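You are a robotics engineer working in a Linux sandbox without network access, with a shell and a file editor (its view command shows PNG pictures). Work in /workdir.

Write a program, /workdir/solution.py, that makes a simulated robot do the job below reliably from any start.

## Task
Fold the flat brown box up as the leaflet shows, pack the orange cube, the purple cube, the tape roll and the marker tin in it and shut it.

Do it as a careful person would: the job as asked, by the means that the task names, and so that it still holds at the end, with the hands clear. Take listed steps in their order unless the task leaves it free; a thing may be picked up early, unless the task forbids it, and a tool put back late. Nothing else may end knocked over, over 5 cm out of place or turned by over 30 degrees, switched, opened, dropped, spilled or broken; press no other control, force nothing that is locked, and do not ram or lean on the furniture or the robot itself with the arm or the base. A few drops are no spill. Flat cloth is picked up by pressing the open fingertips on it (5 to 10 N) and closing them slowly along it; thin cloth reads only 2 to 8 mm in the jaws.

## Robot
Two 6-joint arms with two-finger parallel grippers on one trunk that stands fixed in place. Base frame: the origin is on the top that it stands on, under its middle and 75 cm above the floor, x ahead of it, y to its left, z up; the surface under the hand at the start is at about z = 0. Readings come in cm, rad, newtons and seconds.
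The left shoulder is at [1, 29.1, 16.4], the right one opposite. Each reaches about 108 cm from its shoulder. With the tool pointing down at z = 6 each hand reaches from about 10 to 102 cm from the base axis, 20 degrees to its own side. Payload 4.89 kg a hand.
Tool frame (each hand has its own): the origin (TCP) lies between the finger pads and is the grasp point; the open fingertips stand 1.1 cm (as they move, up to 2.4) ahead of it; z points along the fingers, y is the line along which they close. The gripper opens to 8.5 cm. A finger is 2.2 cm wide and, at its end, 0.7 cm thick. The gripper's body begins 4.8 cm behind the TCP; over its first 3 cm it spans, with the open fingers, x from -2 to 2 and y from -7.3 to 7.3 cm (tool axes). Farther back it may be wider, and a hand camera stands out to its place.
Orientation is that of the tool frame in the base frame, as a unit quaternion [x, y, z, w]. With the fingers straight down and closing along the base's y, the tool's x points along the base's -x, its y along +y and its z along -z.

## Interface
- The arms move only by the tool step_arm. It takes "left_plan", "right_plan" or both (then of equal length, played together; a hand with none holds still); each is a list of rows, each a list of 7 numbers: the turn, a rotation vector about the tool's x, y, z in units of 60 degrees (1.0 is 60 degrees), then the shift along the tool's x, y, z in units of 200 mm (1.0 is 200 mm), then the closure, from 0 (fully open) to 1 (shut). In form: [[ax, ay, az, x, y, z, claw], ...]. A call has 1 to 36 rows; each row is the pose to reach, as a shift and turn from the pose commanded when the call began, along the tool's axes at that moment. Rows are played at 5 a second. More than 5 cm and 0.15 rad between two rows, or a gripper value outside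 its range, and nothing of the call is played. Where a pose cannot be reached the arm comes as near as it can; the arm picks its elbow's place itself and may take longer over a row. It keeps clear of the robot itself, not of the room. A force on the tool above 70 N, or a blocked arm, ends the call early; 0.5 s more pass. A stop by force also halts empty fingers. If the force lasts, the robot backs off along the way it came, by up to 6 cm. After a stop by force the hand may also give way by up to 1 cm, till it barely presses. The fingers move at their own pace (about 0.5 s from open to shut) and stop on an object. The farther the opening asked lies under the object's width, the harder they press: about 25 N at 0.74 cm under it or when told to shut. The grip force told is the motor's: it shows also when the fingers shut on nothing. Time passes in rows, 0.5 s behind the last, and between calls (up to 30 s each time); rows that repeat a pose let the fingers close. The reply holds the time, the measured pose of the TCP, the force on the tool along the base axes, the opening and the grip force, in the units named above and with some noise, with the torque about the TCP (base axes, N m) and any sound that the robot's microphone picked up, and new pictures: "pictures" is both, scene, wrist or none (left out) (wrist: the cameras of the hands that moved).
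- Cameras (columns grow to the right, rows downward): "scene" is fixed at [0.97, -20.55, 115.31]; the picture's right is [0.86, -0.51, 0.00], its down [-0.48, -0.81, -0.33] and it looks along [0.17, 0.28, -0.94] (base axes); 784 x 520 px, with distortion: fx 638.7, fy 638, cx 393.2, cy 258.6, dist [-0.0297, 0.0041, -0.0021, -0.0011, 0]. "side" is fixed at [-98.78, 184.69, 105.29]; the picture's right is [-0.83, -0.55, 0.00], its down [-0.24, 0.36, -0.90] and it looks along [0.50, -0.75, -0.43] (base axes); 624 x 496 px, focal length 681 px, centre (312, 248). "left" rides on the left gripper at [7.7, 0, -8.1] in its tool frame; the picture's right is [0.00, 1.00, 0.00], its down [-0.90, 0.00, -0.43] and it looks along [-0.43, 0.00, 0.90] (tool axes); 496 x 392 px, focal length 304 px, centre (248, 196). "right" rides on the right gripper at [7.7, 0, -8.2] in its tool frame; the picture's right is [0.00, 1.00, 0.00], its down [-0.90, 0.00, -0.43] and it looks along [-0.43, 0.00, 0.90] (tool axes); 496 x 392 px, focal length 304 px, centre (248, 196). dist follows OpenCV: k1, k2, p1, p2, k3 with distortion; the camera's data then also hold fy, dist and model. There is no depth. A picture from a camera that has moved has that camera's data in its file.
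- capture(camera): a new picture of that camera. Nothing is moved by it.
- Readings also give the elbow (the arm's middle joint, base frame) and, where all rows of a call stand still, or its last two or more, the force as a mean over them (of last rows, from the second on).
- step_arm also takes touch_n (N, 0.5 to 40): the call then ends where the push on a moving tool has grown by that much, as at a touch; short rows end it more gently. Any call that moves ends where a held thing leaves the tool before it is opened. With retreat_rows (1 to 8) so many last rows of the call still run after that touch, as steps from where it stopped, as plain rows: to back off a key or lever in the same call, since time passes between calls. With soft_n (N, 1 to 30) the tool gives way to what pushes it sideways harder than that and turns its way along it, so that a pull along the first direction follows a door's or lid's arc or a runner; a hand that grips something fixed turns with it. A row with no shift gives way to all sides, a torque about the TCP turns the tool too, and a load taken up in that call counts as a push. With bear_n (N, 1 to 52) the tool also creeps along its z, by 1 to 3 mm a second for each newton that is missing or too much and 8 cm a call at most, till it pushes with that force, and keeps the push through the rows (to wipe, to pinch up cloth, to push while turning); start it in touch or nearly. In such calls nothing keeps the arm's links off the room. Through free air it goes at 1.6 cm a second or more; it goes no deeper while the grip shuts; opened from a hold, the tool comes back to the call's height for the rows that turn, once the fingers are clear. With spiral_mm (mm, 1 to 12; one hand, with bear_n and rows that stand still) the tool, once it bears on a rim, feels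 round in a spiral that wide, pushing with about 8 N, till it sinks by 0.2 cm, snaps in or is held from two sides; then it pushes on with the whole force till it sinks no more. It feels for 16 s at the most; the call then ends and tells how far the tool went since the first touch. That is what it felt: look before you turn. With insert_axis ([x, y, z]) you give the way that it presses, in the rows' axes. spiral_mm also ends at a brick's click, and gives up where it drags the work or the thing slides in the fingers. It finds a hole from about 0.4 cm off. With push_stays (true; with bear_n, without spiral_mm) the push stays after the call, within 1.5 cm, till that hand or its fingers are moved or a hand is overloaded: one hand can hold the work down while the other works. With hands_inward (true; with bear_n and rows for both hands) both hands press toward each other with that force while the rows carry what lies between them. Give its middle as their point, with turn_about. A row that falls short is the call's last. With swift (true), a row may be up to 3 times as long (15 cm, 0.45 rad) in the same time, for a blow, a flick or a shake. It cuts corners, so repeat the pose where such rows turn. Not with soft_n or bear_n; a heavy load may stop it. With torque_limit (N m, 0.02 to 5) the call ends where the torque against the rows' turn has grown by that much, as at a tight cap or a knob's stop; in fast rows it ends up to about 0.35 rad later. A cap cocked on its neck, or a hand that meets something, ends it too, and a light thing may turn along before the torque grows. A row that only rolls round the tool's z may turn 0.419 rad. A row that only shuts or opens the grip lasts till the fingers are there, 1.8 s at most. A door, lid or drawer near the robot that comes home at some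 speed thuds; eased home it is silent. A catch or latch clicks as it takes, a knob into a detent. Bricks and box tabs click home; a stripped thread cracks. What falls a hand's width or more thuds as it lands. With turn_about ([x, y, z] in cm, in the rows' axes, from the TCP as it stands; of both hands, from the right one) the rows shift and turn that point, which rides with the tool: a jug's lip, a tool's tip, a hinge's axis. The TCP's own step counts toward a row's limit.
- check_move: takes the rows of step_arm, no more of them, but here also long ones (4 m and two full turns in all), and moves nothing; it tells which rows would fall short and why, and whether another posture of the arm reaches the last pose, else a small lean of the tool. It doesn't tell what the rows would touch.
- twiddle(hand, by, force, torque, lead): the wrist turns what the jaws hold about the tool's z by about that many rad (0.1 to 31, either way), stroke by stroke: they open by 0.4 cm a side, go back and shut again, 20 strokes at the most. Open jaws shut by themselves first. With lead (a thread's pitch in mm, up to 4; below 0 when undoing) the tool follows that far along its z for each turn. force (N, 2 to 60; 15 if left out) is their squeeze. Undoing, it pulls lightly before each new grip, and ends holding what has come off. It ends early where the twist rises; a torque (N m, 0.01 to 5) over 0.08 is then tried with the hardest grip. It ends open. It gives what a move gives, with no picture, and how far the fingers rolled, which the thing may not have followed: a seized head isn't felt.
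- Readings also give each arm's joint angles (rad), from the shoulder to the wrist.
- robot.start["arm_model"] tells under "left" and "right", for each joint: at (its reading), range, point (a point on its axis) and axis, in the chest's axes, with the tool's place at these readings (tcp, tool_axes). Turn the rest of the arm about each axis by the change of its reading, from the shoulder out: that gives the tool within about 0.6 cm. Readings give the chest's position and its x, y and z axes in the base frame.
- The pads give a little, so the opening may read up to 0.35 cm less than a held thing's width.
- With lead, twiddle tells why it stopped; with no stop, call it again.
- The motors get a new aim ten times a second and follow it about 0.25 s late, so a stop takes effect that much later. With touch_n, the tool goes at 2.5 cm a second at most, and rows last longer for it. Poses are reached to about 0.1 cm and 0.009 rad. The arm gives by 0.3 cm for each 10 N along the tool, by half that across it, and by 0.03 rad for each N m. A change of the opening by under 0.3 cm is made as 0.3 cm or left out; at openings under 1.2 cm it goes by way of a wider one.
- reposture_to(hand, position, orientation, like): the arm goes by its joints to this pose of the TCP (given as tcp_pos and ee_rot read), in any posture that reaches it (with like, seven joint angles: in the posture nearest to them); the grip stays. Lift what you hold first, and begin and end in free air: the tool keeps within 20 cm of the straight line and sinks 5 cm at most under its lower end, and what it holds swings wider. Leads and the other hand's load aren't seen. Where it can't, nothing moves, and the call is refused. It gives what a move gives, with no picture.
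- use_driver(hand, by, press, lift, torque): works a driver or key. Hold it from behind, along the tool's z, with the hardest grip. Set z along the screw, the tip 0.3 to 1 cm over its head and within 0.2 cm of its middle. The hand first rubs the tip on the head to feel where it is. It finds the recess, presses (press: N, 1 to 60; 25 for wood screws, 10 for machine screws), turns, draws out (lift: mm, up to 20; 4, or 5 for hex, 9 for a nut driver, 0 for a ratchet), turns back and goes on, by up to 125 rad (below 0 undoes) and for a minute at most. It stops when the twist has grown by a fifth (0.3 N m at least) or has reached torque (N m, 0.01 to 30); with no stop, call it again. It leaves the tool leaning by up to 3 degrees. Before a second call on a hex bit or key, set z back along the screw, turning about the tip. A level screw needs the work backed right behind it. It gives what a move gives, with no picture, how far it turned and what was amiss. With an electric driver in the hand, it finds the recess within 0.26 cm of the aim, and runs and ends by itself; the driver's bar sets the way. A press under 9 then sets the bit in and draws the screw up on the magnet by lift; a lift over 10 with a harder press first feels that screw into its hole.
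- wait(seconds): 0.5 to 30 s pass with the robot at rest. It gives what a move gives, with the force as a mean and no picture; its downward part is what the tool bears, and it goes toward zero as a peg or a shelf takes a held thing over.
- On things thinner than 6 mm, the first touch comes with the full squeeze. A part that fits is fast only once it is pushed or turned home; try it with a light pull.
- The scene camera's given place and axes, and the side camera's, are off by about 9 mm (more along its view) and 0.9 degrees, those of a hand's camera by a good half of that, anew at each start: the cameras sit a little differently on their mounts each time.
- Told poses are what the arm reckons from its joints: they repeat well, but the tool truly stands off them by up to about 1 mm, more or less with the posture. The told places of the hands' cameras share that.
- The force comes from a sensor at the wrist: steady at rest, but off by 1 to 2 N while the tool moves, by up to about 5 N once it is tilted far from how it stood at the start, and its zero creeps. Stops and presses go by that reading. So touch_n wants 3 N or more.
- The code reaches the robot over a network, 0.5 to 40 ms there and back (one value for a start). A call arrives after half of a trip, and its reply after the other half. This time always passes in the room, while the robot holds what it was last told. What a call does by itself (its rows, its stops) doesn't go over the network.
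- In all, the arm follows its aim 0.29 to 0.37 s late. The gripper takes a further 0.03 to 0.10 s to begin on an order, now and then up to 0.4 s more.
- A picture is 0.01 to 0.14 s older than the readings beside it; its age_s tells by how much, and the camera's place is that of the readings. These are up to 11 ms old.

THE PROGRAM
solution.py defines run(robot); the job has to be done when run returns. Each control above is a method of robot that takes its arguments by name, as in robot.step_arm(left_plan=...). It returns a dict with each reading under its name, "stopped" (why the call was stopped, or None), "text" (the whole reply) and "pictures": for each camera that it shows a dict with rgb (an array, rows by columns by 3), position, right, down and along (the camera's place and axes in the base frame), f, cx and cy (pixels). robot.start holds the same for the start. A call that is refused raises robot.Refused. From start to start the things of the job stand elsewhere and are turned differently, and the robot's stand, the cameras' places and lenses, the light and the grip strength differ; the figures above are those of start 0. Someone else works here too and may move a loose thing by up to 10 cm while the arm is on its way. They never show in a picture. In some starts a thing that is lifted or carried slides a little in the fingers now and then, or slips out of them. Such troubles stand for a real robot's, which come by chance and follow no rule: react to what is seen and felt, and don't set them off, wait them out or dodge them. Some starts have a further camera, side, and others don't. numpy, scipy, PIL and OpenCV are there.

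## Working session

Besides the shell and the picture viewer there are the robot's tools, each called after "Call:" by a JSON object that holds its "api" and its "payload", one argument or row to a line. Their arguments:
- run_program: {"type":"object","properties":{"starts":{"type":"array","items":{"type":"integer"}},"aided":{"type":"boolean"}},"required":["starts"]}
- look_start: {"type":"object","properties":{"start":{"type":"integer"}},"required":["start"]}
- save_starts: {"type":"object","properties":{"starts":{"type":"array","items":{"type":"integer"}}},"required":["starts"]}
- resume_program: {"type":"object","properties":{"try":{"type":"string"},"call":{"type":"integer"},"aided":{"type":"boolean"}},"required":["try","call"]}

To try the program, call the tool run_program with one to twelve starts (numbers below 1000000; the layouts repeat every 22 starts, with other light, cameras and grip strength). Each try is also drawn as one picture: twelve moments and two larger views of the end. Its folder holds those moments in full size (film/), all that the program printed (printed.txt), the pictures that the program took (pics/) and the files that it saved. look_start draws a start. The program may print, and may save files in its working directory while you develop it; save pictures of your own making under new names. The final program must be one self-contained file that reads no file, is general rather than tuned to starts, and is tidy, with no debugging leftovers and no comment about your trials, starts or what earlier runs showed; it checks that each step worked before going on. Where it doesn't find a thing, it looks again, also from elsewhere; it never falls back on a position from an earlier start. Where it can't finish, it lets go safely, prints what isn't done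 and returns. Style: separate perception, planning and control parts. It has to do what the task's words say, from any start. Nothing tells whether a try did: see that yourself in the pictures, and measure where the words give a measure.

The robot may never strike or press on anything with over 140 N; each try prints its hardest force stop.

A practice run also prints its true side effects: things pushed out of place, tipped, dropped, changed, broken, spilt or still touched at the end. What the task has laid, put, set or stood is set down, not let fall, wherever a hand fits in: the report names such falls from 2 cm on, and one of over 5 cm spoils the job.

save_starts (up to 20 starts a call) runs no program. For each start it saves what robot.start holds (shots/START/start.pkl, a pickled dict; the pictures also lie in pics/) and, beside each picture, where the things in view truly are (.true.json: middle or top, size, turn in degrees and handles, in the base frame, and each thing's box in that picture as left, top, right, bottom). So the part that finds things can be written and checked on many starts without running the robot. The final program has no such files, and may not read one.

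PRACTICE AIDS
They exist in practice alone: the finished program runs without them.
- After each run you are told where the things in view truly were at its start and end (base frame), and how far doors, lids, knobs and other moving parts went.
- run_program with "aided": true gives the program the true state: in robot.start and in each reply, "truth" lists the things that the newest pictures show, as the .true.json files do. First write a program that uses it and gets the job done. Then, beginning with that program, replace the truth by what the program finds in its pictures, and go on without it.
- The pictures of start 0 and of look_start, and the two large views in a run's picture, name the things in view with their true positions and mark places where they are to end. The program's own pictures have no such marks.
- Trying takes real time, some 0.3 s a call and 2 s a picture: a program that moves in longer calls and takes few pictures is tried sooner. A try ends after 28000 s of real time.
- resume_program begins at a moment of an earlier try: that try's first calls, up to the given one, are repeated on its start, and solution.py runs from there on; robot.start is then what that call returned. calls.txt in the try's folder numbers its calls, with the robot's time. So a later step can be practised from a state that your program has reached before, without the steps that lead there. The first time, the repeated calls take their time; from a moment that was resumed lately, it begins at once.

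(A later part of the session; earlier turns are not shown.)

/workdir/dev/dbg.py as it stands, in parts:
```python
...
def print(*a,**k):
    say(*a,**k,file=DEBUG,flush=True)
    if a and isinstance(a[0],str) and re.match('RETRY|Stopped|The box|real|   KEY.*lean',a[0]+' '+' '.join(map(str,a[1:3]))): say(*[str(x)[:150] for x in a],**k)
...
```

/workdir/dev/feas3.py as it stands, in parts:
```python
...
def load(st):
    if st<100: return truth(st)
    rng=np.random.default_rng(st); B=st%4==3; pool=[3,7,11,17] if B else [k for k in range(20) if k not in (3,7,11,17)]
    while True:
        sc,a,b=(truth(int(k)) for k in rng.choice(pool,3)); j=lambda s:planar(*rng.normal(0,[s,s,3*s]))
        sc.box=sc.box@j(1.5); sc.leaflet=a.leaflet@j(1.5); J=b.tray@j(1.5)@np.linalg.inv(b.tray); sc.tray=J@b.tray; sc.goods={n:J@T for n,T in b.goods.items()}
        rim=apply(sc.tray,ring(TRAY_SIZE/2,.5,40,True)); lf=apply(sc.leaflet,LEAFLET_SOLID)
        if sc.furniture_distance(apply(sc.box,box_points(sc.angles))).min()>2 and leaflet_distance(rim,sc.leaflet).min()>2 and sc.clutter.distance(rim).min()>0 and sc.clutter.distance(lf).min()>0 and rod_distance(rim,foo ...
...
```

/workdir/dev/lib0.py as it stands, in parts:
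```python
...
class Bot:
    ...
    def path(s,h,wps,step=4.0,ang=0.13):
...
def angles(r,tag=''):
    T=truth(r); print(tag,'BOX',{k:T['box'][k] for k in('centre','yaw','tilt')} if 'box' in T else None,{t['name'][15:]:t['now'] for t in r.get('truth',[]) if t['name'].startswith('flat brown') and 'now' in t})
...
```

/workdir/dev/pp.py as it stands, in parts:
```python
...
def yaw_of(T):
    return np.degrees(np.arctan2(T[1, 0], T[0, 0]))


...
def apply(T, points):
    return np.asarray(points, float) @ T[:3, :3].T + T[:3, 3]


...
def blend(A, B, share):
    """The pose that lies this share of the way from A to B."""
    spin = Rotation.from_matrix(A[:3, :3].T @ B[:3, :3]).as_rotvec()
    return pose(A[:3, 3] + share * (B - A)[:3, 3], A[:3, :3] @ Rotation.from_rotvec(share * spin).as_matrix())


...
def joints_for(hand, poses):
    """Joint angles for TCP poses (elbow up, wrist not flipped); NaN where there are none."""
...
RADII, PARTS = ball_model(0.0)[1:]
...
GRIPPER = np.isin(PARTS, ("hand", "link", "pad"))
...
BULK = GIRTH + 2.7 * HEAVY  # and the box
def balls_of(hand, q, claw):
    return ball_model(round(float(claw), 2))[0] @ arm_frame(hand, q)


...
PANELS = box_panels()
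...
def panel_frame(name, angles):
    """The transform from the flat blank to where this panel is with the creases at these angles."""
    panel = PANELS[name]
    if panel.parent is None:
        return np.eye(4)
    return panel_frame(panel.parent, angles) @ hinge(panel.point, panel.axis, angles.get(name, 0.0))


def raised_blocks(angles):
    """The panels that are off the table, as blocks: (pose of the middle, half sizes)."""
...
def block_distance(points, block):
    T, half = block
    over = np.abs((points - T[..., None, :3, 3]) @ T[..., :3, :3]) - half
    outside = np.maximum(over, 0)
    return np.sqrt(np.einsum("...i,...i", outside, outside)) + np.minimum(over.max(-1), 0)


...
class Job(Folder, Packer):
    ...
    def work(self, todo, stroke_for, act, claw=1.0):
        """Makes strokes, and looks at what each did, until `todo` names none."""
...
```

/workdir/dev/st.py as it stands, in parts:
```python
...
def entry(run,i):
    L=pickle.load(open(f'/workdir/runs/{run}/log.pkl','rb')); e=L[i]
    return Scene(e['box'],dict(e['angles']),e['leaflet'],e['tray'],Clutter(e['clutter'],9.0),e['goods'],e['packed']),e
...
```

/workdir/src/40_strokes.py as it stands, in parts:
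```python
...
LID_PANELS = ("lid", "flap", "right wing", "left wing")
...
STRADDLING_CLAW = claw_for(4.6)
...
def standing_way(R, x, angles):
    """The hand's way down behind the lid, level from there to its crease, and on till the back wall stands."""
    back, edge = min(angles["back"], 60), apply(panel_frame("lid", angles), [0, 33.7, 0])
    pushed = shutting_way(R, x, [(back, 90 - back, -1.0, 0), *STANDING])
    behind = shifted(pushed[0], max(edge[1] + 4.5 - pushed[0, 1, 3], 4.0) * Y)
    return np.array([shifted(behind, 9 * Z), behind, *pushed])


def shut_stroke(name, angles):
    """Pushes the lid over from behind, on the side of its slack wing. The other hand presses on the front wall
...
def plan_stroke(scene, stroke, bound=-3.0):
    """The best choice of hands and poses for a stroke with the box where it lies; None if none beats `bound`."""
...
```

```bash
cd /workdir; awk '/^pack marker/{f=1} f' runs/107_start57/debug.txt | cut -c1-220 | grep -v "^   push\|^   press" | head -70;  awk '/^pack marker/{f=1} f' runs/107_start45/debug.txt | cut -c1-220 | grep -v "^   push\|^   press" | head -50
```

```text
pack marker tin right 2.4 2.4 t 968
   pattern marker tin 1.0
   took marker tin 4.87 31.7 [ 0.5 -0.7  0.1]
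   confirm 1.0 0.98 28.5 0.16 0.1
      T confirm_box err=(0.1, 0.0, -1, 0)
   put marker tin [3.8  3.87 0.25] 4.87 [ 0.  -0.8  0.6]
   pattern marker tin 1.0
   view right 0.83 0
   pattern orange cube 1.0
   pattern purple cube 1.0
   pattern tape roll 0.96
   pattern marker tin 1.0
  move to [22. 10.] 45.0 for shut 0.9
   confirm 1.0 0.65 26.5 0.1 0.1
      T confirm_box err=(0.0, -0.0, 0, 0)
   view right 0.75 0
   fit 1.0 0.91 138.5 {'back': 42, 'lid': 19}
     = find_box True call 432 log 78 ([21.9, 10.0], 45)
      T find_box err=(0.1, 0.1, 0, 0)
plan shut left 1.1 0.5 off -6.0 z [ 0.3 -0.3 -0.9] t 1023
   confirm 0.97 0.86 92.0 0.11 0.0
      T confirm_box err=(-0.0, 0.1, 0, 0)
   pin [-6.  -9.6  5.4] [ 0.3  0.3 -0.9] [-1.3  1.  34.3]
   KEY 442 the left forearm leant on something, up to 6 N 
RETRY the lid is caught
   view left 0.78 0
   fit 1.0 0.91 95.5 {'back': 37, 'lid': 19}
     = find_box True call 447 log 81 ([22.5, 9.6], 46)
      T find_box err=(0.1, -0.0, 1, 0)
  move to [23.  9.] 45.0 for shut 1.0
   confirm 1.0 0.65 24.0 0.09 0.1
      T confirm_box back=36.1 err=(-0.0, -0.0, 1, 0)
   view left 0.85 0
   fit 1.0 0.92 96.0 {'back': 37, 'lid': 18}
     = find_box True call 457 log 83 ([23.0, 9.1], 45)
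      T find_box err=(0.1, -0.1, 0, 0)
plan shut left 1.0 0.4 off -6.0 z [ 0.3 -0.3 -0.9] t 1082
   confirm 0.95 0.85 85.5 0.22 0.4
      T confirm_box err=(0.0, 0.1, 0, 0) lid=18.2
   pin [-6.  -9.5  5.4] [ 0.3  0.3 -0.9] [-1.3 -0.5 35.1]
   KEY 467 the left forearm leant on something, up to 9 N 
      T push Lwing=79.1 back=42.5 err=(-0.1, 0.1, 0, 0) lid=39.0
      T push LBE=87.5 back=62.5 err=(-0.1, 0.1, 0, 0) lid=19.6
      T push Lwing=72.5 back=78.1 err=(-0.1, 0.1, 0, 0) lid=16.9
      T push LBE=89.4 back=87.8 err=(-0.1, 0.1, 0, 0) lid=20.9
      T push LBE=86.6 back=52.2 err=(-0.1, 0.1, 0, 0) lid=31.2
      T push Lwing=75.5 err=(-0.1, 0.1, 0, 0) lid=29.4
      T push LBE=88.3 Lwing=72.5 back=72.7 err=(-0.1, 0.1, 0, 0) lid=33.1
      T push back=75.9 err=(-0.1, 0.1, 0, 0) lid=39.8
      T push Lwing=96.6 back=79.0 err=(-0.2, 0.2, 0, 2) lid=38.1
      T push LBE=90.1 back=90.5 err=(-0.2, 0.2, 0, 3) lid=43.1
      T push Lwing=90.9 err=(-0.2, 0.2, 1, 1) lid=52.0
      T push Lwing=87.0 err=(-0.2, 0.2, 1, 0) lid=56.5
      T push err=(-0.1, 0.3, 1, 0) lid=64.5
      T push err=(-0.1, 0.3, 1, 0) lid=79.7
      T push err=(-0.1, 0.3, 1, 0) lid=90.2
   shut [-8.2 -5.3  4.5] F [1.3 0.7 1.1] w 4.59 call 503
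      T shut err=(-0.1, 0.3, 1, 0) lid=91.8
   view left 0.82 0
   fit 1.0 0.95 96.0 {'back': 90, 'lid': 107}
     = find_box True call 509 log 102 ([23.0, 9.0], 44)
      T find_box err=(-0.1, 0.1, 0, 0)
The box is folded, packed and shut.
real 1742.5921051502228
pack marker tin right 2.5 1.6 t 1050
   pattern marker tin 1.0
   took marker tin 4.88 36.2 [-0.2 -0.6  0.4]
   confirm 1.0 0.85 7.5 0.16 0.0
      T confirm_box err=(0.0, 0.0, 0, 0)
   put marker tin [3.91 4.01 0.58] 4.84 [-0.5 -0.9  1.2]
   pattern marker tin 1.0
   view right 0.85 0
   pattern orange cube 1.0
   pattern purple cube 1.0
   pattern tape roll 0.79
   pattern marker tin 1.0
  move to [11. 18.] 70.0 for shut 0.5
RETRY the left arm has no free way to step aside
   view right 0.85 0
   fit 1.0 0.91 118.5 {'back': 43, 'lid': 17}
     = find_box True call 442 log 80 ([19.0, 9.9], 60)
      T find_box err=(-0.2, -0.0, 0, 0)
  move to [20.  8.] 40.0 for shut 0.6
   confirm 1.0 0.63 29.5 0.12 0.1
      T confirm_box err=(-0.3, -0.0, 0, 0)
   view right 0.77 0
   fit 1.0 0.91 111.0 {'back': 42, 'lid': 18}
     = find_box True call 451 log 82 ([19.9, 7.9], 40)
      T find_box err=(-0.0, -0.1, 0, 0)
plan shut left 0.5 -0.1 off -6.0 z [ 0.3 -0.3 -0.9] t 1144
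   confirm 0.97 0.9 99.5 0.09 0.1
      T confirm_box err=(-0.1, 0.0, 0, 0)
   pin [-5.9 -9.5  5.4] [ 0.3  0.3 -0.9] [-3.1 -3.4 35.6]
   KEY 460 the left forearm leant on something, up to 9 N 
      T push Lwing=77.6 back=46.7 err=(-0.2, 0.0, 0, 0) lid=35.3
      T push LBE=87.6 Lwing=75.4 back=63.7 err=(-0.2, 0.0, 0, 0) lid=21.2
      T push Lwing=73.1 back=79.5 err=(-0.2, 0.0, 0, 0)
      T push LBE=89.5 back=89.2 err=(-0.2, 0.0, 0, 0)
      T push LBE=86.5 back=52.1 err=(-0.3, 0.1, 0, 0) lid=30.0
      T push Lwing=76.2 err=(-0.3, 0.1, 0, 0)
      T push LBE=88.3 Lwing=73.1 back=73.0 err=(-0.3, 0.1, 0, 0) lid=34.3
      T push back=76.6 err=(-0.3, 0.1, 0, 0) lid=39.7
      T push Lwing=93.5 err=(-0.3, 0.1, 0, 0)
      T push LBE=90.0 back=90.5 err=(-0.3, 0.1, 0, 2) lid=44.9
      T push Lwing=89.4 err=(-0.3, 0.1, 0, 1) lid=52.1
      T push Lwing=86.9 err=(-0.3, 0.1, 0, 0) lid=56.8
      T push err=(-0.3, 0.2, 0, 0) lid=64.3
      T push err=(-0.2, 0.2, 0, 0) lid=79.3
      T push err=(-0.2, 0.2, 0, 0) lid=89.8
   shut [-8.3 -5.2  4.5] F [1.3 0.1 1.9] w 4.6 call 496
      T shut err=(-0.2, 0.2, 0, 0) lid=91.8
   view left 0.82 0
   fit 1.0 0.96 104.0 {'back': 91, 'lid': 101}
     = find_box True call 502 log 101 ([20.0, 7.9], 40)
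```

```bash
cd /workdir; cat > dev/g3.py <<'E'
import sys; sys.path.insert(0,'/workdir/dev')
from st import *
run=sys.argv[1]; li=int(sys.argv[2]); a,b=map(int,sys.argv[3:5])
sc,e=entry(run,li); print(e['call'],e['tag'],{k:round(v) for k,v in sc.angles.items()},sc.box[:2,3],yaw_of(sc.box))
C=pickle.load(open(f'/workdir/runs/{run}/calls.pkl','rb'))
inv=np.linalg.inv(sc.box)
for n,name,k,r in C:
    if a<=n<=b: print(n,name,k,apply(inv,r['left_tcp_pos']),r['left_contact_force'],r['stopped'])
plan=plan_stroke(sc,shut_stroke('shut',sc.angles)); R=plan.work[0][:3,:3]; print(plan.room,plan.hand,R[:,2])
way=standing_way(R,plan.offset,sc.angles)
poses=[blend(way[0],way[1],s) for s in (0,.5)]+[blend(way[1],way[2],s) for s in np.linspace(0,1,6)]+list(way[3::3])
for T in poses:
    q=joints_for(plan.hand,sc.box@T); bl=apply(inv,balls_of(plan.hand,q,STRADDLING_CLAW))
    out=[]
    for ang in (sc.angles,{**sc.angles,'back':42,'lid':30},{**sc.angles,'back':45,'lid':38},{**sc.angles,'back':65,'lid':20}):
        best=(99,)
        for nm,blk in raised_blocks(ang).items():
            if nm in LID_PANELS:
                d=(block_distance(bl,blk)-BULK)[~GRIPPER]; best=min(best,(round(d.min(),1),nm,int(d.argmin())))
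        out.append(best)
    print(T[:3,3],bl[23:27].round(0).tolist(),*out)
print(list(enumerate(PARTS[~GRIPPER]))[15:])
for nm in ('lid','flap'): print(nm,apply(panel_frame(nm,sc.angles),np.column_stack([PANELS[nm].outline,[0]*4])).round(1).tolist())
E
OMP_NUM_THREADS=1 python3 dev/g3.py 107_start54 80 438 444; OMP_NUM_THREADS=1 python3 dev/g3.py 107_start57 79 440 443
```

```text
437 confirm_box {'floor': 0, 'front': 90, 'rim': 90, 'inner': 90, 'back': 42, 'lid': 21, 'flap': 104, 'right side': 84, 'right front ear': 84, 'right back ear': 84, 'right wing': 88, 'left side': 84, 'left front ear': 84, 'left back ear': 84, 'left wing': 71} [25.02 18.04] 80.3798872732109
439 step_arm {} [-8.66 26.62 12.57] [-0.8, 0.4, 1.5] None
440 step_arm {'touch_n': 4.0} [-8.66 26.62 12.57] [-0.6, 0.3, 1.5] stopped in row 8 (right hand): the force on the tool changed by as much as was asked; the commanded pose now lies on the row's line, as far along as the tool got
441 step_arm {'bear_n': 35.0, 'push_stays': True, 'insert_axis': [-0.2849665182028854, -0.2902708423062817, 0.9135299237628322]} [-8.66 26.62 12.57] [-0.8, 0.3, 1.6] None
442 step_arm {'bear_n': 35.0, 'push_stays': True, 'insert_axis': [-0.2849665182028854, -0.2902708423062817, 0.9135299237628322]} [-8.66 26.63 12.57] [-0.8, 0.2, 1.6] None
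443 step_arm {'touch_n': 15.0} [-8.77 15.99  3.6 ] [-2.8, -2.7, 1.5] stopped in row 29 (left hand): the force on the tool changed by as much as was asked; the commanded pose now lies on the row's line, as far along as the tool got
444 step_arm {} [-8.75 15.96  3.6 ] [-0.7, -0.1, 1.2] None
0.7396451425278467 left [ 0.25 -0.25 -0.93]
[-8.71 26.55 12.58] [[3.0, 22.0, 42.0], [-0.0, 21.0, 40.0], [-4.0, 19.0, 38.0], [-4.0, 23.0, 38.0]] (np.float64(1.9), 'right wing', 2) (np.float64(2.5), 'right wing', 2) (np.float64(4.0), 'lid', 2) (np.float64(5.2), 'lid', 2)
[-8.71 26.55  8.08] [[3.0, 22.0, 39.0], [-1.0, 21.0, 36.0], [-4.0, 19.0, 33.0], [-4.0, 23.0, 33.0]] (np.float64(1.9), 'right wing', 2) (np.float64(2.5), 'right wing', 2) (np.float64(4.0), 'lid', 2) (np.float64(5.2), 'lid', 2)
[-8.71 26.55  3.58] [[1.0, 22.0, 35.0], [-1.0, 21.0, 32.0], [-4.0, 19.0, 29.0], [-4.0, 23.0, 29.0]] (np.float64(1.9), 'right wing', 2) (np.float64(2.5), 'right wing', 2) (np.float64(2.8), 'flap', 25) (np.float64(3.2), 'flap', 25)
[-8.71 24.3   3.58] [[2.0, 20.0, 35.0], [-1.0, 20.0, 32.0], [-3.0, 18.0, 28.0], [-3.0, 21.0, 28.0]] (np.float64(1.9), 'right wing', 2) (np.float64(2.5), 'right wing', 2) (np.float64(2.0), 'flap', 25) (np.float64(2.1), 'flap', 25)
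[-8.71 22.05  3.58] [[3.0, 19.0, 35.0], [0.0, 19.0, 31.0], [-2.0, 16.0, 28.0], [-3.0, 20.0, 28.0]] (np.float64(1.9), 'right wing', 2) (np.float64(2.3), 'flap', 25) (np.float64(1.6), 'flap', 25) (np.float64(1.1), 'flap', 25)
[-8.71 19.81  3.58] [[3.0, 18.0, 35.0], [1.0, 17.0, 31.0], [-1.0, 15.0, 28.0], [-2.0, 19.0, 28.0]] (np.float64(1.9), 'right wing', 2) (np.float64(2.1), 'flap', 25) (np.float64(1.5), 'flap', 25) (np.float64(0.4), 'flap', 25)
[-8.71 17.56  3.58] [[4.0, 17.0, 34.0], [1.0, 16.0, 31.0], [-0.0, 13.0, 28.0], [-2.0, 17.0, 28.0]] (np.float64(1.3), 'left wing', 34) (np.float64(1.9), 'lid', 34) (np.float64(1.3), 'flap', 26) (np.float64(0.1), 'flap', 25)
[-8.71 15.31  3.58] [[4.0, 16.0, 34.0], [2.0, 15.0, 31.0], [0.0, 12.0, 28.0], [-1.0, 16.0, 28.0]] (np.float64(0.3), 'left wing', 34) (np.float64(1.1), 'left wing', 34) (np.float64(0.9), 'flap', 26) (np.float64(0.0), 'flap', 25)
[-8.71 15.04  3.86] [[4.0, 16.0, 34.0], [2.0, 15.0, 31.0], [0.0, 12.0, 28.0], [-1.0, 16.0, 28.0]] (np.float64(0.2), 'left wing', 34) (np.float64(1.1), 'left wing', 34) (np.float64(1.2), 'flap', 26) (np.float64(0.3), 'flap', 25)
[-8.71 14.1   4.55] [[4.0, 16.0, 35.0], [2.0, 14.0, 32.0], [1.0, 11.0, 28.0], [-1.0, 15.0, 28.0]] (np.float64(0.2), 'left wing', 34) (np.float64(1.0), 'left wing', 34) (np.float64(1.8), 'flap', 26) (np.float64(0.9), 'flap', 26)
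[-8.71 13.5   4.85] [[5.0, 15.0, 35.0], [2.0, 14.0, 32.0], [1.0, 11.0, 29.0], [-1.0, 15.0, 29.0]] (np.float64(0.2), 'left wing', 34) (np.float64(0.9), 'left wing', 34) (np.float64(1.7), 'lid', 34) (np.float64(1.1), 'flap', 26)
[-8.71 12.87  5.06] [[5.0, 15.0, 35.0], [2.0, 14.0, 32.0], [1.0, 11.0, 29.0], [-1.0, 14.0, 29.0]] (np.float64(0.3), 'left wing', 34) (np.float64(0.7), 'left wing', 34) (np.float64(1.5), 'lid', 34) (np.float64(1.1), 'flap', 26)
[-8.71 11.88  5.23] [[5.0, 15.0, 35.0], [2.0, 13.0, 32.0], [1.0, 10.0, 29.0], [-1.0, 14.0, 29.0]] (np.float64(0.6), 'left wing', 34) (np.float64(0.4), 'left wing', 34) (np.float64(1.3), 'lid', 34) (np.float64(1.2), 'flap', 26)
[(15, np.str_('elbow')), (16, np.str_('elbow')), (17, np.str_('fore')), (18, np.str_('fore')), (19, np.str_('fore')), (20, np.str_('fore')), (21, np.str_('fore')), (22, np.str_('fore')), (23, np.str_('fore')), (24, np.str_('fore')), (25, np.str_('wrist')), (26, np.str_('wrist')), (27, np.str_('wrist')), (28, np.str_('wrist')), (29, np.str_('wrist')), (30, np.str_('wrist')), (31, np.str_('wrist')), (32, np.str_('wrist')), (33, np.str_('wrist')), (34, np.str_('wrist'))]
lid [[8.8, 13.8, 3.5], [8.8, 22.0, 20.3], [-8.8, 22.0, 20.3], [-8.8, 13.8, 3.5]]
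flap [[8.4, 21.9, 20.5], [7.4, 18.0, 21.4], [-7.4, 18.0, 21.4], [-8.4, 21.9, 20.5]]
436 confirm_box {'floor': 0, 'front': 90, 'rim': 90, 'inner': 90, 'back': 42, 'lid': 19, 'flap': 104, 'right side': 84, 'right front ear': 84, 'right back ear': 84, 'right wing': 88, 'left side': 84, 'left front ear': 84, 'left back ear': 84, 'left wing': 71} [21.87 10.01] 44.9885089413358
440 step_arm {'bear_n': 35.0, 'push_stays': True, 'insert_axis': [0.2846850452794317, 0.28647620953619857, 0.9148146295091812]} [-8.69 27.19 12.57] [0.2, 0.9, -0.7] None
441 step_arm {'bear_n': 35.0, 'push_stays': True, 'insert_axis': [0.2846850452794317, 0.28647620953619857, 0.9148146295091812]} [-8.69 27.19 12.58] [0.1, 1.1, -0.6] None
442 step_arm {'touch_n': 15.0} [-8.72 15.93  3.58] [0.1, 0.6, -0.8] stopped in row 30 (left hand): the force on the tool changed by as much as was asked; the commanded pose now lies on the row's line, as far along as the tool got
443 step_arm {} [-8.73 15.93  3.6 ] [0.0, 0.9, -0.7] None
1.1166264233164174 left [ 0.25 -0.25 -0.93]
[-8.71 27.22 12.58] [[7.0, 32.0, 39.0], [4.0, 30.0, 38.0], [1.0, 26.0, 36.0], [-1.0, 30.0, 36.0]] (np.float64(2.0), 'lid', 2) (np.float64(5.3), 'lid', 2) (np.float64(8.8), 'lid', 2) (np.float64(10.9), 'lid', 2)
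[-8.71 27.22  8.08] [[6.0, 31.0, 36.0], [3.0, 30.0, 34.0], [1.0, 26.0, 32.0], [-1.0, 30.0, 32.0]] (np.float64(2.0), 'lid', 2) (np.float64(5.3), 'lid', 2) (np.float64(8.8), 'lid', 2) (np.float64(10.6), 'lid', 25)
[-8.71 27.22  3.58] [[5.0, 31.0, 34.0], [3.0, 29.0, 30.0], [1.0, 26.0, 27.0], [-1.0, 30.0, 27.0]] (np.float64(2.0), 'lid', 2) (np.float64(4.5), 'flap', 25) (np.float64(7.1), 'lid', 25) (np.float64(8.7), 'lid', 25)
[-8.71 24.84  3.58] [[5.0, 30.0, 33.0], [3.0, 28.0, 30.0], [2.0, 25.0, 27.0], [-0.0, 28.0, 27.0]] (np.float64(2.0), 'lid', 2) (np.float64(3.6), 'flap', 25) (np.float64(6.1), 'lid', 25) (np.float64(7.7), 'lid', 25)
[-8.71 22.46  3.58] [[5.0, 29.0, 33.0], [3.0, 27.0, 30.0], [2.0, 24.0, 26.0], [-0.0, 27.0, 26.0]] (np.float64(2.0), 'lid', 2) (np.float64(2.7), 'flap', 25) (np.float64(5.1), 'lid', 25) (np.float64(6.7), 'lid', 25)
[-8.71 20.08  3.58] [[5.0, 28.0, 33.0], [3.0, 26.0, 30.0], [3.0, 23.0, 26.0], [-0.0, 26.0, 26.0]] (np.float64(1.8), 'flap', 25) (np.float64(1.8), 'flap', 25) (np.float64(4.0), 'lid', 25) (np.float64(5.5), 'lid', 25)
[-8.71 17.7   3.58] [[4.0, 27.0, 33.0], [3.0, 25.0, 29.0], [3.0, 22.0, 26.0], [-0.0, 24.0, 26.0]] (np.float64(1.2), 'flap', 25) (np.float64(0.9), 'flap', 25) (np.float64(2.8), 'lid', 25) (np.float64(4.3), 'lid', 25)
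[-8.71 15.32  3.58] [[4.0, 25.0, 33.0], [3.0, 24.0, 29.0], [3.0, 21.0, 26.0], [-0.0, 23.0, 26.0]] (np.float64(0.0), 'left wing', 34) (np.float64(0.2), 'flap', 25) (np.float64(1.6), 'flap', 25) (np.float64(3.0), 'lid', 25)
[-8.71 15.04  3.85] [[4.0, 25.0, 33.0], [3.0, 23.0, 29.0], [3.0, 20.0, 26.0], [-0.0, 23.0, 26.0]] (np.float64(0.0), 'left wing', 34) (np.float64(0.4), 'flap', 25) (np.float64(1.6), 'flap', 25) (np.float64(2.9), 'lid', 25)
[-8.71 14.1   4.55] [[4.0, 25.0, 33.0], [3.0, 23.0, 30.0], [3.0, 20.0, 27.0], [-0.0, 22.0, 27.0]] (np.float64(0.2), 'left wing', 34) (np.float64(0.9), 'flap', 25) (np.float64(1.6), 'flap', 25) (np.float64(2.6), 'lid', 25)
[-8.71 13.5   4.85] [[4.0, 25.0, 34.0], [3.0, 23.0, 30.0], [3.0, 19.0, 27.0], [-0.0, 22.0, 27.0]] (np.float64(0.3), 'left wing', 34) (np.float64(0.9), 'left wing', 34) (np.float64(1.5), 'flap', 25) (np.float64(2.4), 'lid', 25)
[-8.71 12.87  5.06] [[4.0, 24.0, 34.0], [3.0, 22.0, 30.0], [3.0, 19.0, 27.0], [-0.0, 21.0, 27.0]] (np.float64(0.5), 'left wing', 34) (np.float64(0.7), 'left wing', 34) (np.float64(1.4), 'flap', 25) (np.float64(2.2), 'flap', 25)
[-8.71 11.88  5.23] [[4.0, 24.0, 34.0], [3.0, 22.0, 30.0], [3.0, 18.0, 27.0], [-0.0, 21.0, 27.0]] (np.float64(0.9), 'left wing', 34) (np.float64(0.4), 'left wing', 34) (np.float64(1.2), 'flap', 25) (np.float64(1.7), 'lid', 25)
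[(15, np.str_('elbow')), (16, np.str_('elbow')), (17, np.str_('fore')), (18, np.str_('fore')), (19, np.str_('fore')), (20, np.str_('fore')), (21, np.str_('fore')), (22, np.str_('fore')), (23, np.str_('fore')), (24, np.str_('fore')), (25, np.str_('wrist')), (26, np.str_('wrist')), (27, np.str_('wrist')), (28, np.str_('wrist')), (29, np.str_('wrist')), (30, np.str_('wrist')), (31, np.str_('wrist')), (32, np.str_('wrist')), (33, np.str_('wrist')), (34, np.str_('wrist'))]
lid [[8.8, 13.8, 3.5], [8.8, 22.7, 20.0], [-8.8, 22.7, 20.0], [-8.8, 13.8, 3.5]]
flap [[8.4, 22.6, 20.2], [7.4, 18.7, 21.2], [-7.4, 18.7, 21.2], [-8.4, 22.6, 20.2]]
```

```bash
cd /workdir; cat dev/feas4.py dev/feas6.py dev/mk.sh; awk '/^slack/{f=1} f' runs/107_start48/debug.txt | cut -c1-220 | grep -v "^   push\|^   press\|pattern\|^   pull\|took\|^   put\|confirm" | head -90
```

```text
import sys; sys.path.insert(0,'/workdir/dev')
from feas3 import *
def start_place(sc):
    best=None
    t=Table(sc)
    rooms=t.room_all_over(t.points)
    i=np.unravel_index(np.argmax(np.minimum(rooms,3)-0.02*np.abs(t.XS-18)[:,None,None]-0.02*np.abs(t.YS-np.clip(sc.box[1,3],-10,18))[None,:,None]-0.003*np.abs(t.YAWS-40)),rooms.shape)
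    return t.place(i)
def one(st):
    sc=load(st); A=sc.angles
    A.update(dict.fromkeys(SIDES+EARS,84),front=90,inner=90,rim=90,**LET_GO); A.update(dict.fromkeys(WINGS,88)); sc.goods={}
    sc.box=start_place(sc); t=Table(sc); t.explore(); out=[]
    for w in WINGS:
        A.update(dict.fromkeys(WINGS,88)); A[w]=71; t0=time.time()
        s=shut_stroke('shut',A); sco,node,p=t.best_place(s)
        out.append(f"{short(w)}: "+('none' if p is None else f"{p.hand[0]} room {p.room:.1f} score {p.score:.1f} tot {sco:.1f} at {t.XS[node[0]]:.0f},{t.YS[node[1]]:.0f},{t.YAWS[node[2]]:.0f}")+f" {time.time()-t0:.0f}s")
    print(st,f'from {sc.box[0,3]:.0f},{sc.box[1,3]:.0f},{yaw_of(sc.box):.0f}',' | '.join(out),flush=True)
if __name__=='__main__':
    for st in map(int,sys.argv[1:]): one(st)
import sys; sys.path.insert(0,'/workdir/dev')
from feas4 import *
from st import parts
def show(st,w,place):
    sc=load(st); A=sc.angles
    A.update(dict.fromkeys(SIDES+EARS,84),front=90,inner=90,rim=90,**LET_GO); A.update(dict.fromkeys(WINGS,88)); sc.goods={}; A[w]=71
    sc.box=planar(*place); s=shut_stroke('shut',A); p=plan_stroke(sc,s); v=s.variants[0]
    print(st,w,place,p.hand,round(p.room,2),round(p.score,2),'work rooms',v.work.rooms,v.work.costs)
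    B=[]
    for k,T in enumerate(p.work):
        d,b=parts(sc,p.hand,sc.box@T[None],v.work.claw,[(sc.box@t,h) for t,h in v.work.tall[k]]); B.append(b[0]); print('  key',k,d)
    for role,keys in zip(v.helps,p.helps):
        j=[i for i in range(len(role.poses)) if np.allclose(role.poses[i],keys)][0]
        d,b=parts(sc,other(p.hand),sc.box@keys,1.0,[(sc.box@t,h) for t,h in (role.tall[0] if role.tall else s.tall)])
        print('  help',role.rooms[j].round(1),role.costs[j],d,[round(float(ball_gaps(b,GUARD,B[k],GUARD).min()),1) for k in role.beside], 'best rooms',np.sort(role.rooms)[-3:])
if __name__=='__main__':
  show(2,'left wing',(24,10,50)); show(1,'left wing',(19,9,40)); show(4,'left wing',(13,18,70)); show(3,'right wing',(17,-6,-5))
#!/bin/bash
cd /workdir; cat src/*.py > dev/pp.py; cat src/*.py dev/dbg.py ${1:+dev/$1.py} > solution.py; python3 -m py_compile solution.py
slack right wing
   grip? left 0 [1.  0.  0.2] -1.5 -1.0
  move to [ 6. 15.] 75.0 for right wing 1.0
   view left 0.72 0
   fit 0.98 0.97 159.5 {}
     = find_box True call 296 log 54 ([6.2, 14.9], 75)
      T find_box err=(0.0, -0.0, 0, 0)
plan right wing left 1.1 0.2 off 0 z [ 0.2 -0.2 -1. ] t 760
   pin [ 0.  -3.   0.7] [ 0.   0.4 -0.9] [-2.2 -3.7 41. ]
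   bears True [-0.02 -0.16 -1.12]
   on [-0.  30.6 -0.5] F [-1.4  1.   1. ] w 6.49 call 311
      T on err=(-0.0, 0.0, 0, 0) flap=83.1 lid=-4.0
   ridden [-0.   3.3 17. ] F [-2.6 -0.8  0.2] w 6.49 call 313
      T ridden err=(-0.0, 0.0, 0, 0) flap=56.5 lid=111.1
   grip 0.88 23.7
   back up [-0.1  9.7 20. ] F [-2.2  6.9 -4. ] w 1.12 call 328
      T back up err=(-0.1, 0.1, 0, 0) flap=169.4 lid=-2.0
   held [-0.1 17.  18.2] F [-1.7 -1.6  0.8] w 0.84 call 332
      T held err=(-0.0, 0.0, 0, 0) flap=172.0 lid=30.2
  move to [15.  9.] 30.0 for right wing 2.1
wing right wing 2.1 1.2 t 854
       10 1.3 0.84 3.9       22 2.9 0.92 7.0       33 6.1 1.03 7.4       44 8.9 1.08 7.8       56 10.3 1.08 8.5       72 5.4 0.92 7.3       90 0.0 0.84 6.8       130 0.0 0.84 7.7   wing push 6.9
   wing [ 7.9 14.2 18.8] F [ 6.2  0.7 -2.1] w 0.0 call 347
      T wing LBE=85.9 RBE=85.9 Rwing=120.3 back=45.4 err=(0.5, -0.1, 2, 0)
  move to [22. 22.] 100.0 for left wing 2.2
wing left wing 2.2 1.3 t 902
       10 1.3 0.88 5.3       22 3.7 0.92 7.0       33 6.1 0.97 6.6       44 7.4 0.97 6.4       56 7.4 0.97 7.2       72 3.9 0.84 7.1       90 0.0 0.84 5.6       155 0.0 0.84 5.2   wing [-6.4 14.7 18.4] F [-2.6 -2.1 -1.7]
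      T wing Lwing=148.1 Rwing=69.9 back=39.6 err=(-0.1, -1.2, 0, 0) lid=40.9
   deeper False 0.84 12.5
   wing push 12.2
   wing [-6.3 15.2 18.4] F [-7.6 -7.5  0.1] w 0.0 call 367
      T wing err=(0.4, -0.9, 2, 0) lid=38.9
   view left 0.81 0
   fit 1.0 0.98 111.5 {'back': 43, 'lid': 24, 'flap': 104}
     = find_box True call 373 log 64 ([21.6, 21.6], 99)
      T find_box Lwing=89.1 back=43.5 err=(0.1, -0.1, 0, 0) flap=104.1 lid=24.0
pack orange cube right 2.1 1.3 t 954
pack purple cube right 1.9 1.2 t 984
pack tape roll right 2.4 2.4 t 1016
pack marker tin right 2.4 2.4 t 1044
   view right 0.84 0
  move to [13. 17.] -100.0 for shut 0.3
   view right 0.79 0
   fit 1.0 0.88 102.0 {'back': 42, 'lid': 19}
     = find_box True call 442 log 79 ([12.9, 17.1], -100)
      T find_box back=41.3 err=(-0.1, -0.1, 0, 0) lid=21.1
  move to [13. 17.] -100.0 for shut 0.3
   view left 0.77 0
   fit 1.0 0.89 90.0 {'back': 43, 'lid': 19}
     = find_box True call 452 log 81 ([13.1, 17.0], -100)
      T find_box err=(-0.0, -0.0, 0, 0)
  move to [13. 17.] -100.0 for shut 0.3
   view left 0.77 0
   fit 1.0 0.89 92.0 {'back': 43, 'lid': 19}
     = find_box True call 461 log 83 ([13.1, 17.1], -100)
      T find_box err=(-0.1, 0.0, 0, 0)
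  move to [13. 17.] -100.0 for shut 0.3
   view left 0.77 0
   fit 1.0 0.89 90.0 {'back': 43, 'lid': 19}
     = find_box True call 470 log 85 ([13.0, 17.1], -100)
      T find_box err=(-0.1, 0.0, 0, 0)
  move to [13. 17.] -100.0 for shut 0.3
   view left 0.77 0
   fit 1.0 0.89 90.5 {'back': 43, 'lid': 20}
     = find_box True call 479 log 87 ([13.0, 17.1], -100)
      T find_box err=(-0.1, 0.0, 0, 0)
  move to [13. 17.] -100.0 for shut 0.3
   view left 0.77 0
   fit 1.0 0.89 89.5 {'back': 43, 'lid': 19}
     = find_box True call 488 log 89 ([13.0, 17.0], -100)
      T find_box err=(-0.0, 0.0, 0, 0)
  move to [13. 17.] -100.0 for shut 0.3
   view left 0.77 0
   fit 1.0 0.89 90.5 {'back': 43, 'lid': 19}
     = find_box True call 497 log 91 ([13.0, 17.0], -100)
      T find_box err=(-0.0, 0.0, 0, 0)
  move to [13. 17.] -100.0 for shut 0.3
   view left 0.77 0
   fit 1.0 0.89 90.5 {'back': 43, 'lid': 19}
     = find_box True call 506 log 93 ([13.0, 17.0], -100)
      T find_box err=(-0.0, 0.1, 0, 0)
  move to [13. 17.] -100.0 for shut 0.3
   view left 0.77 0
   fit 1.0 0.88 91.0 {'back': 43, 'lid': 18}
     = find_box True call 515 log 95 ([12.8, 17.1], -99)
      T find_box err=(0.0, 0.1, 1, 0)
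  move to [13. 17.] -100.0 for shut 0.3
   view left 0.77 0
   fit 1.0 0.89 92.0 {'back': 42, 'lid': 19}
     = find_box True call 524 log 97 ([13.0, 17.1], -100)
```

```bash
cd /workdir; awk '/^slack/{f=1} f' runs/107_start53/debug.txt | cut -c1-250 | grep -v "^   push\|^   press\|pattern\|^   pull\|took\|^   put\|^   confirm" | head -90
```

```text
slack left wing
   grip? left 0 [1.  0.  0.2] -1.5 -1.0
  move to [ 6. 15.] 75.0 for right wing 1.0
      T confirm_box err=(-0.1, 0.2, 0, 0)
   view left 0.72 0
   fit 1.0 0.99 142.0 {}
     = find_box True call 312 log 58 ([6.0, 15.1], 75)
      T find_box err=(0.1, 0.2, 0, 0)
plan right wing left 1.0 0.1 off 0 z [ 0.2 -0.2 -1. ] t 772
      T confirm_box err=(-0.1, 0.3, 0, 0)
   pin [-0.  -3.   0.7] [ 0.   0.4 -0.9] [-3.1 -3.9 39.6]
   bears False [ 0.  -0.6 -1.2]
   on [ 0.  30.3 -0.5] F [-0.1  4.9  3.4] w 6.48 call 326
      T on err=(-0.1, 0.3, 0, 0) flap=84.6 lid=-10.3
   ridden [ 0.1  3.4 17.1] F [-1.6  1.6  0.8] w 6.44 call 328
      T ridden err=(-0.1, 0.4, 0, 0) flap=56.6 lid=110.0
   grip 0.92 2.6
   grip 0.88 10.2
   back up [-0.   9.6 20.2] F [-1.9  5.8 -6.2] w 1.36 call 345
      T back up err=(-0.1, 0.4, 0, 0) flap=165.2 inner=91.2 lid=-3.0 rim=87.9
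   held [-0.  17.  18.3] F [-0.  -0.3  1. ] w 0.84 call 349
      T held err=(0.0, -0.0, 0, 0) flap=172.0 lid=29.2
  move to [15.  8.] 35.0 for right wing 2.3
wing right wing 2.3 1.4 t 879
       10 1.3 0.88 4.1       22 3.7 1.0 5.6       33 8.2 1.24 6.6       44 14.4 1.52 7.4       56 21.7 1.68 7.6       72 11.8 1.28 9.3       90 0.0 0.84 8.1       155 0.0 0.84 6.8   wing [ 6.7 14.8 18.5] F [ 4.9 -2.3  0.3] w 0.0 call 364
      T wing LBE=85.4 RBE=85.4 Rwing=143.6 back=41.9 err=(0.7, 0.3, 1, 0) lid=32.9
   deeper False 0.84 11.5
   wing push 11.5
   wing [ 6.5 15.3 18.4] F [ 7.7 -7.1  0.9] w 0.0 call 367
      T wing Rwing=148.6 err=(0.2, 0.1, -1, 1) lid=34.5
  move to [19. 19.] 85.0 for left wing 1.2
wing left wing 1.2 0.3 t 938
       10 1.3 0.96 6.3       22 5.2 1.2 5.7       33 13.4 1.56 7.6       44 22.2 1.88 8.2       56 22.2 1.88 7.3       72 11.8 1.52 7.1       90 0.0 1.08 6.8       130 0.0 1.2 21.7   wing push 21.1
   wing [-9.  14.7 18.4] F [-23.7   1.3   1.1] w 0.0 call 383
      T wing Lwing=84.8 Rwing=88.8 back=34.5 err=(-4.5, -0.4, -12, 0) lid=46.4
   view left 0.81 0
   fit 0.98 0.98 95.0 {'back': 28, 'lid': 37, 'flap': 104}
     = find_box True call 389 log 68 ([18.7, 19.9], 87)
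      T find_box Lwing=48.4 back=41.3 err=(0.0, -0.0, 0, 0) flap=104.1 lid=21.5
  move to [14. 12.] -30.0 for orange cube 2.0
      T confirm_box err=(-0.1, 0.2, 0, 0)
   view right 0.84 0
   fit 0.94 0.98 105.0 {'back': 48, 'lid': 3}
     = find_box True call 398 log 70 ([13.8, 12.5], -30)
      T find_box err=(-0.4, 0.2, 0, 0) inner=93.8 lid=16.5 rim=85.4
pack orange cube left 1.6 1.6 t 1008
      T confirm_box back=38.1 err=(-0.2, 0.2, 0, 0)
pack purple cube right 2.2 2.2 t 1042
      T confirm_box err=(-0.1, 0.0, 0, 0)
pack tape roll left 2.1 2.1 t 1077
      T confirm_box err=(-0.0, -0.0, 0, 0)
pack marker tin right 2.3 1.5 t 1108
      T confirm_box err=(-0.0, -0.0, 0, 0)
   view right 0.84 0
  move to [11. 19.] 70.0 for shut 1.1
RETRY the left arm has no free way to step aside
   view right 0.85 0
   fit 0.99 0.9 104.0 {'back': 42, 'lid': 14}
     = find_box True call 462 log 84 ([13.9, 11.9], -30)
      T find_box err=(-0.0, -0.2, 0, 0)
  move to [14. 18.] 70.0 for shut 0.7
RETRY the left arm has no free way to step aside
   view right 0.86 0
   fit 0.98 0.9 105.5 {'back': 43, 'lid': 15}
     = find_box True call 464 log 85 ([13.9, 12.0], -30)
      T find_box err=(-0.0, -0.2, 0, 0)
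  move to [14. 18.] 70.0 for shut 0.7
RETRY the left arm has no free way to step aside
   view right 0.86 0
   fit 0.99 0.9 106.5 {'back': 43, 'lid': 14}
     = find_box True call 466 log 86 ([13.9, 11.9], -30)
      T find_box err=(-0.0, -0.2, 0, 0)
  move to [14. 18.] 70.0 for shut 0.7
RETRY the left arm has no free way to step aside
   view right 0.86 0
   fit 0.97 0.9 106.0 {'back': 42, 'lid': 15}
     = find_box True call 468 log 87 ([13.9, 11.9], -30)
      T find_box err=(-0.0, -0.2, 0, 0)
Stopped, because shut: the left arm has no free way to step aside. Not done: shut the box
real 1750.9835970401764
```

```bash
cd /workdir; for d in runs/107_* runs/106_*; do echo $d $(grep "^   grip 0\|^   grip 1" $d/debug.txt | awk '{print $2"/"$3}') "|" $(grep "took" $d/debug.txt | awk '{print $5}') "|" $(grep "wing push" $d/debug.txt | sed 's/.*wing push//' ) "|" $(grep "^       10 " $d/debug.txt | awk '{print $19}'); done; cat dev/cl.py; python3 - <<'E'
import pickle
C=pickle.load(open('/workdir/runs/107_start53/calls.pkl','rb'))
for n,name,k,r in C:
    if 329<=n<=385: print(n,r['time_s'],name,r['left_grip_width'],r['left_gripper_force'],end=' | ')
E
```

```text
runs/107_start44 0.89/23.0 | 22.5 23.7 22.9 22.7 23.0 | 6.5 12.2 | 1.41 1.55
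runs/107_start45 0.88/8.8 0.88/15.1 | 35.2 35.7 35.9 36.2 | 11.6 6.3 | 0.92 0.88
runs/107_start46 0.83/22.3 | 29.0 23.3 29.9 29.6 30.1 | 12.2 5.1 | 1.16 1.09
runs/107_start47 0.88/19.2 | 29.5 30.0 29.8 29.4 | 9.7 5.0 | 1.12 1.16
runs/107_start48 0.88/23.7 | 37.3 38.2 37.3 37.1 | 6.9 12.2 | 1.08 0.97
runs/107_start51 0.94/9.2 0.86/22.6 | 41.7 41.9 41.7 42.3 | 8.1 5.8 | 0.86 0.86
runs/107_start52 0.88/20.6 | 29.0 28.6 28.9 28.8 | 6.6 10.0 | 1.05 1.12
runs/107_start53 0.92/2.6 0.88/10.2 | 20.9 20.7 20.8 20.8 | 11.5 21.1 | 1.68 1.88
runs/107_start54 0.87/3.5 0.87/14.1 | 21.2 21.1 20.7 20.5 | 10.7 6.7 | 1.61 1.71
runs/107_start57 0.87/26.0 | 31.8 31.2 32.4 31.7 | 11.9 6.8 | 1.08 0.96
runs/107_start59 | | |
runs/107_start64 0.84/26.3 | 26.0 26.3 26.7 26.8 | 9.9 4.8 | 1.04 1.29
runs/106_start0 0.89/21.7 | 24.3 24.5 24.8 25.1 | 6.0 12.0 | 1.35 1.4
runs/106_start1 0.88/14.7 | 23.5 23.5 14.4 23.6 23.6 | 7.7 10.2 | 1.07 1.35
runs/106_start11 0.84/18.4 | 27.7 28.2 27.7 27.8 | 4.4 5.6 | 1.27 1.27
runs/106_start15 0.82/23.9 0.56/26.3 0.53/26.9 0.49/10.3 0.59/26.4 | | 4.3 | 1.25
runs/106_start2 0.87/31.8 | 40.3 40.5 40.4 40.3 | 5.3 11.4 | 0.95 0.87
runs/106_start21 0.84/30.3 | 41.8 42.0 41.8 41.9 | 5.9 13.4 | 0.96 0.87
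runs/106_start3 0.87/23.9 | 23.8 19.1 23.9 23.9 23.6 | 9.3 5.0 | 1.29 1.37
runs/106_start4 0.89/5.3 0.89/12.9 | 26.7 26.8 26.7 26.5 | 11.7 5.6 | 1.26 1.04
runs/106_start5 | | |
runs/106_start7 0.84/15.4 | 20.4 21.0 21.1 11.2 20.8 | 5.7 11.3 | 1.76 1.72
runs/106_start8 0.88/21.3 0.53/26.1 | 26.1 25.8 26.2 25.9 | 9.1 4.6 | 1.15 1.2
runs/106_start9 0.87/25.6 | 39.6 39.5 39.0 40.0 | 5.3 9.6 | 1.03 0.99
import pickle,sys,numpy as np
np.set_printoptions(precision=1,suppress=True,linewidth=220)
C=pickle.load(open(f'/workdir/runs/{sys.argv[1]}/calls.pkl','rb')); a,b=map(int,sys.argv[2:4])
for n,name,k,r in C:
    if a<=n<=b:
        print(n,name[:4],round(r['time_s'],1),{x[:5]:(np.round(y,1) if not isinstance(y,(bool,str)) else y) for x,y in k.items() if x not in('insert_axis','push_stays')},*[f"| {h[0]} p{np.array(r[h+'_tcp_pos'])} F{np.array(r[h+'_contact_force'])} w{r[h+'_grip_width']} g{r[h+'_gripper_force']}" for h in('left','right')],(r['stopped'] or '')[:60],r.get('heard',''))
330 811.0 step_arm 6.44 0.5 | 331 812.5 step_arm 6.44 0.1 | 332 814.6 step_arm 3.0 0.5 | 333 817.4 step_arm 3.04 0.9 | 334 819.9 step_arm 3.0 1.0 | 335 822.0 step_arm 2.76 0.8 | 336 823.7 step_arm 2.24 1.2 | 337 825.4 step_arm 1.36 1.7 | 338 827.8 step_arm 1.2 1.8 | 339 829.1 step_arm 0.92 2.7 | 340 835.2 step_arm 0.92 2.6 | 341 836.9 step_arm 1.36 0.6 | 342 843.0 step_arm 0.88 10.2 | 343 849.8 step_arm 1.36 20.3 | 344 851.1 step_arm 1.36 20.6 | 345 859.6 wait 1.36 20.1 | 347 861.6 step_arm 0.84 18.1 | 348 864.3 step_arm 0.84 18.0 | 349 865.8 step_arm 0.84 17.8 | 351 873.3 step_arm 0.84 17.6 | 352 879.4 step_arm 0.84 17.7 | 353 885.3 step_arm 0.84 17.8 | 354 888.4 step_arm 0.84 17.4 | 355 890.7 step_arm 0.84 18.0 | 356 893.0 step_arm 0.88 18.5 | 357 894.7 step_arm 1.0 19.9 | 358 896.2 step_arm 1.24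 20.3 | 359 897.7 step_arm 1.52 21.0 | 360 899.4 step_arm 1.68 21.3 | 361 901.1 step_arm 1.28 21.2 | 362 903.1 step_arm 0.84 17.8 | 363 906.4 step_arm 0.84 18.0 | 364 907.5 step_arm 0.84 17.3 | 366 909.6 step_arm 0.84 18.3 | 367 924.1 wait 0.84 18.0 | 369 926.7 step_arm 0.84 17.7 | 370 931.8 step_arm 0.84 16.8 | 371 938.1 step_arm 0.84 17.6 | 372 944.4 step_arm 0.84 17.5 | 373 946.8 step_arm 0.8 17.2 | 374 949.1 step_arm 0.96 19.5 | 375 950.8 step_arm 1.2 20.6 | 376 952.3 step_arm 1.56 20.4 | 377 953.8 step_arm 1.88 21.1 | 378 955.5 step_arm 1.88 21.1 | 379 957.2 step_arm 1.52 20.8 | 380 959.1 step_arm 1.08 20.4 | 381 961.6 step_arm 1.2 20.4 | 382 962.8 step_arm 1.2 21.0 | 383 968.3 wait 1.2 21.6 | 385 970.6 step_arm 0.8 16.8 | 
```

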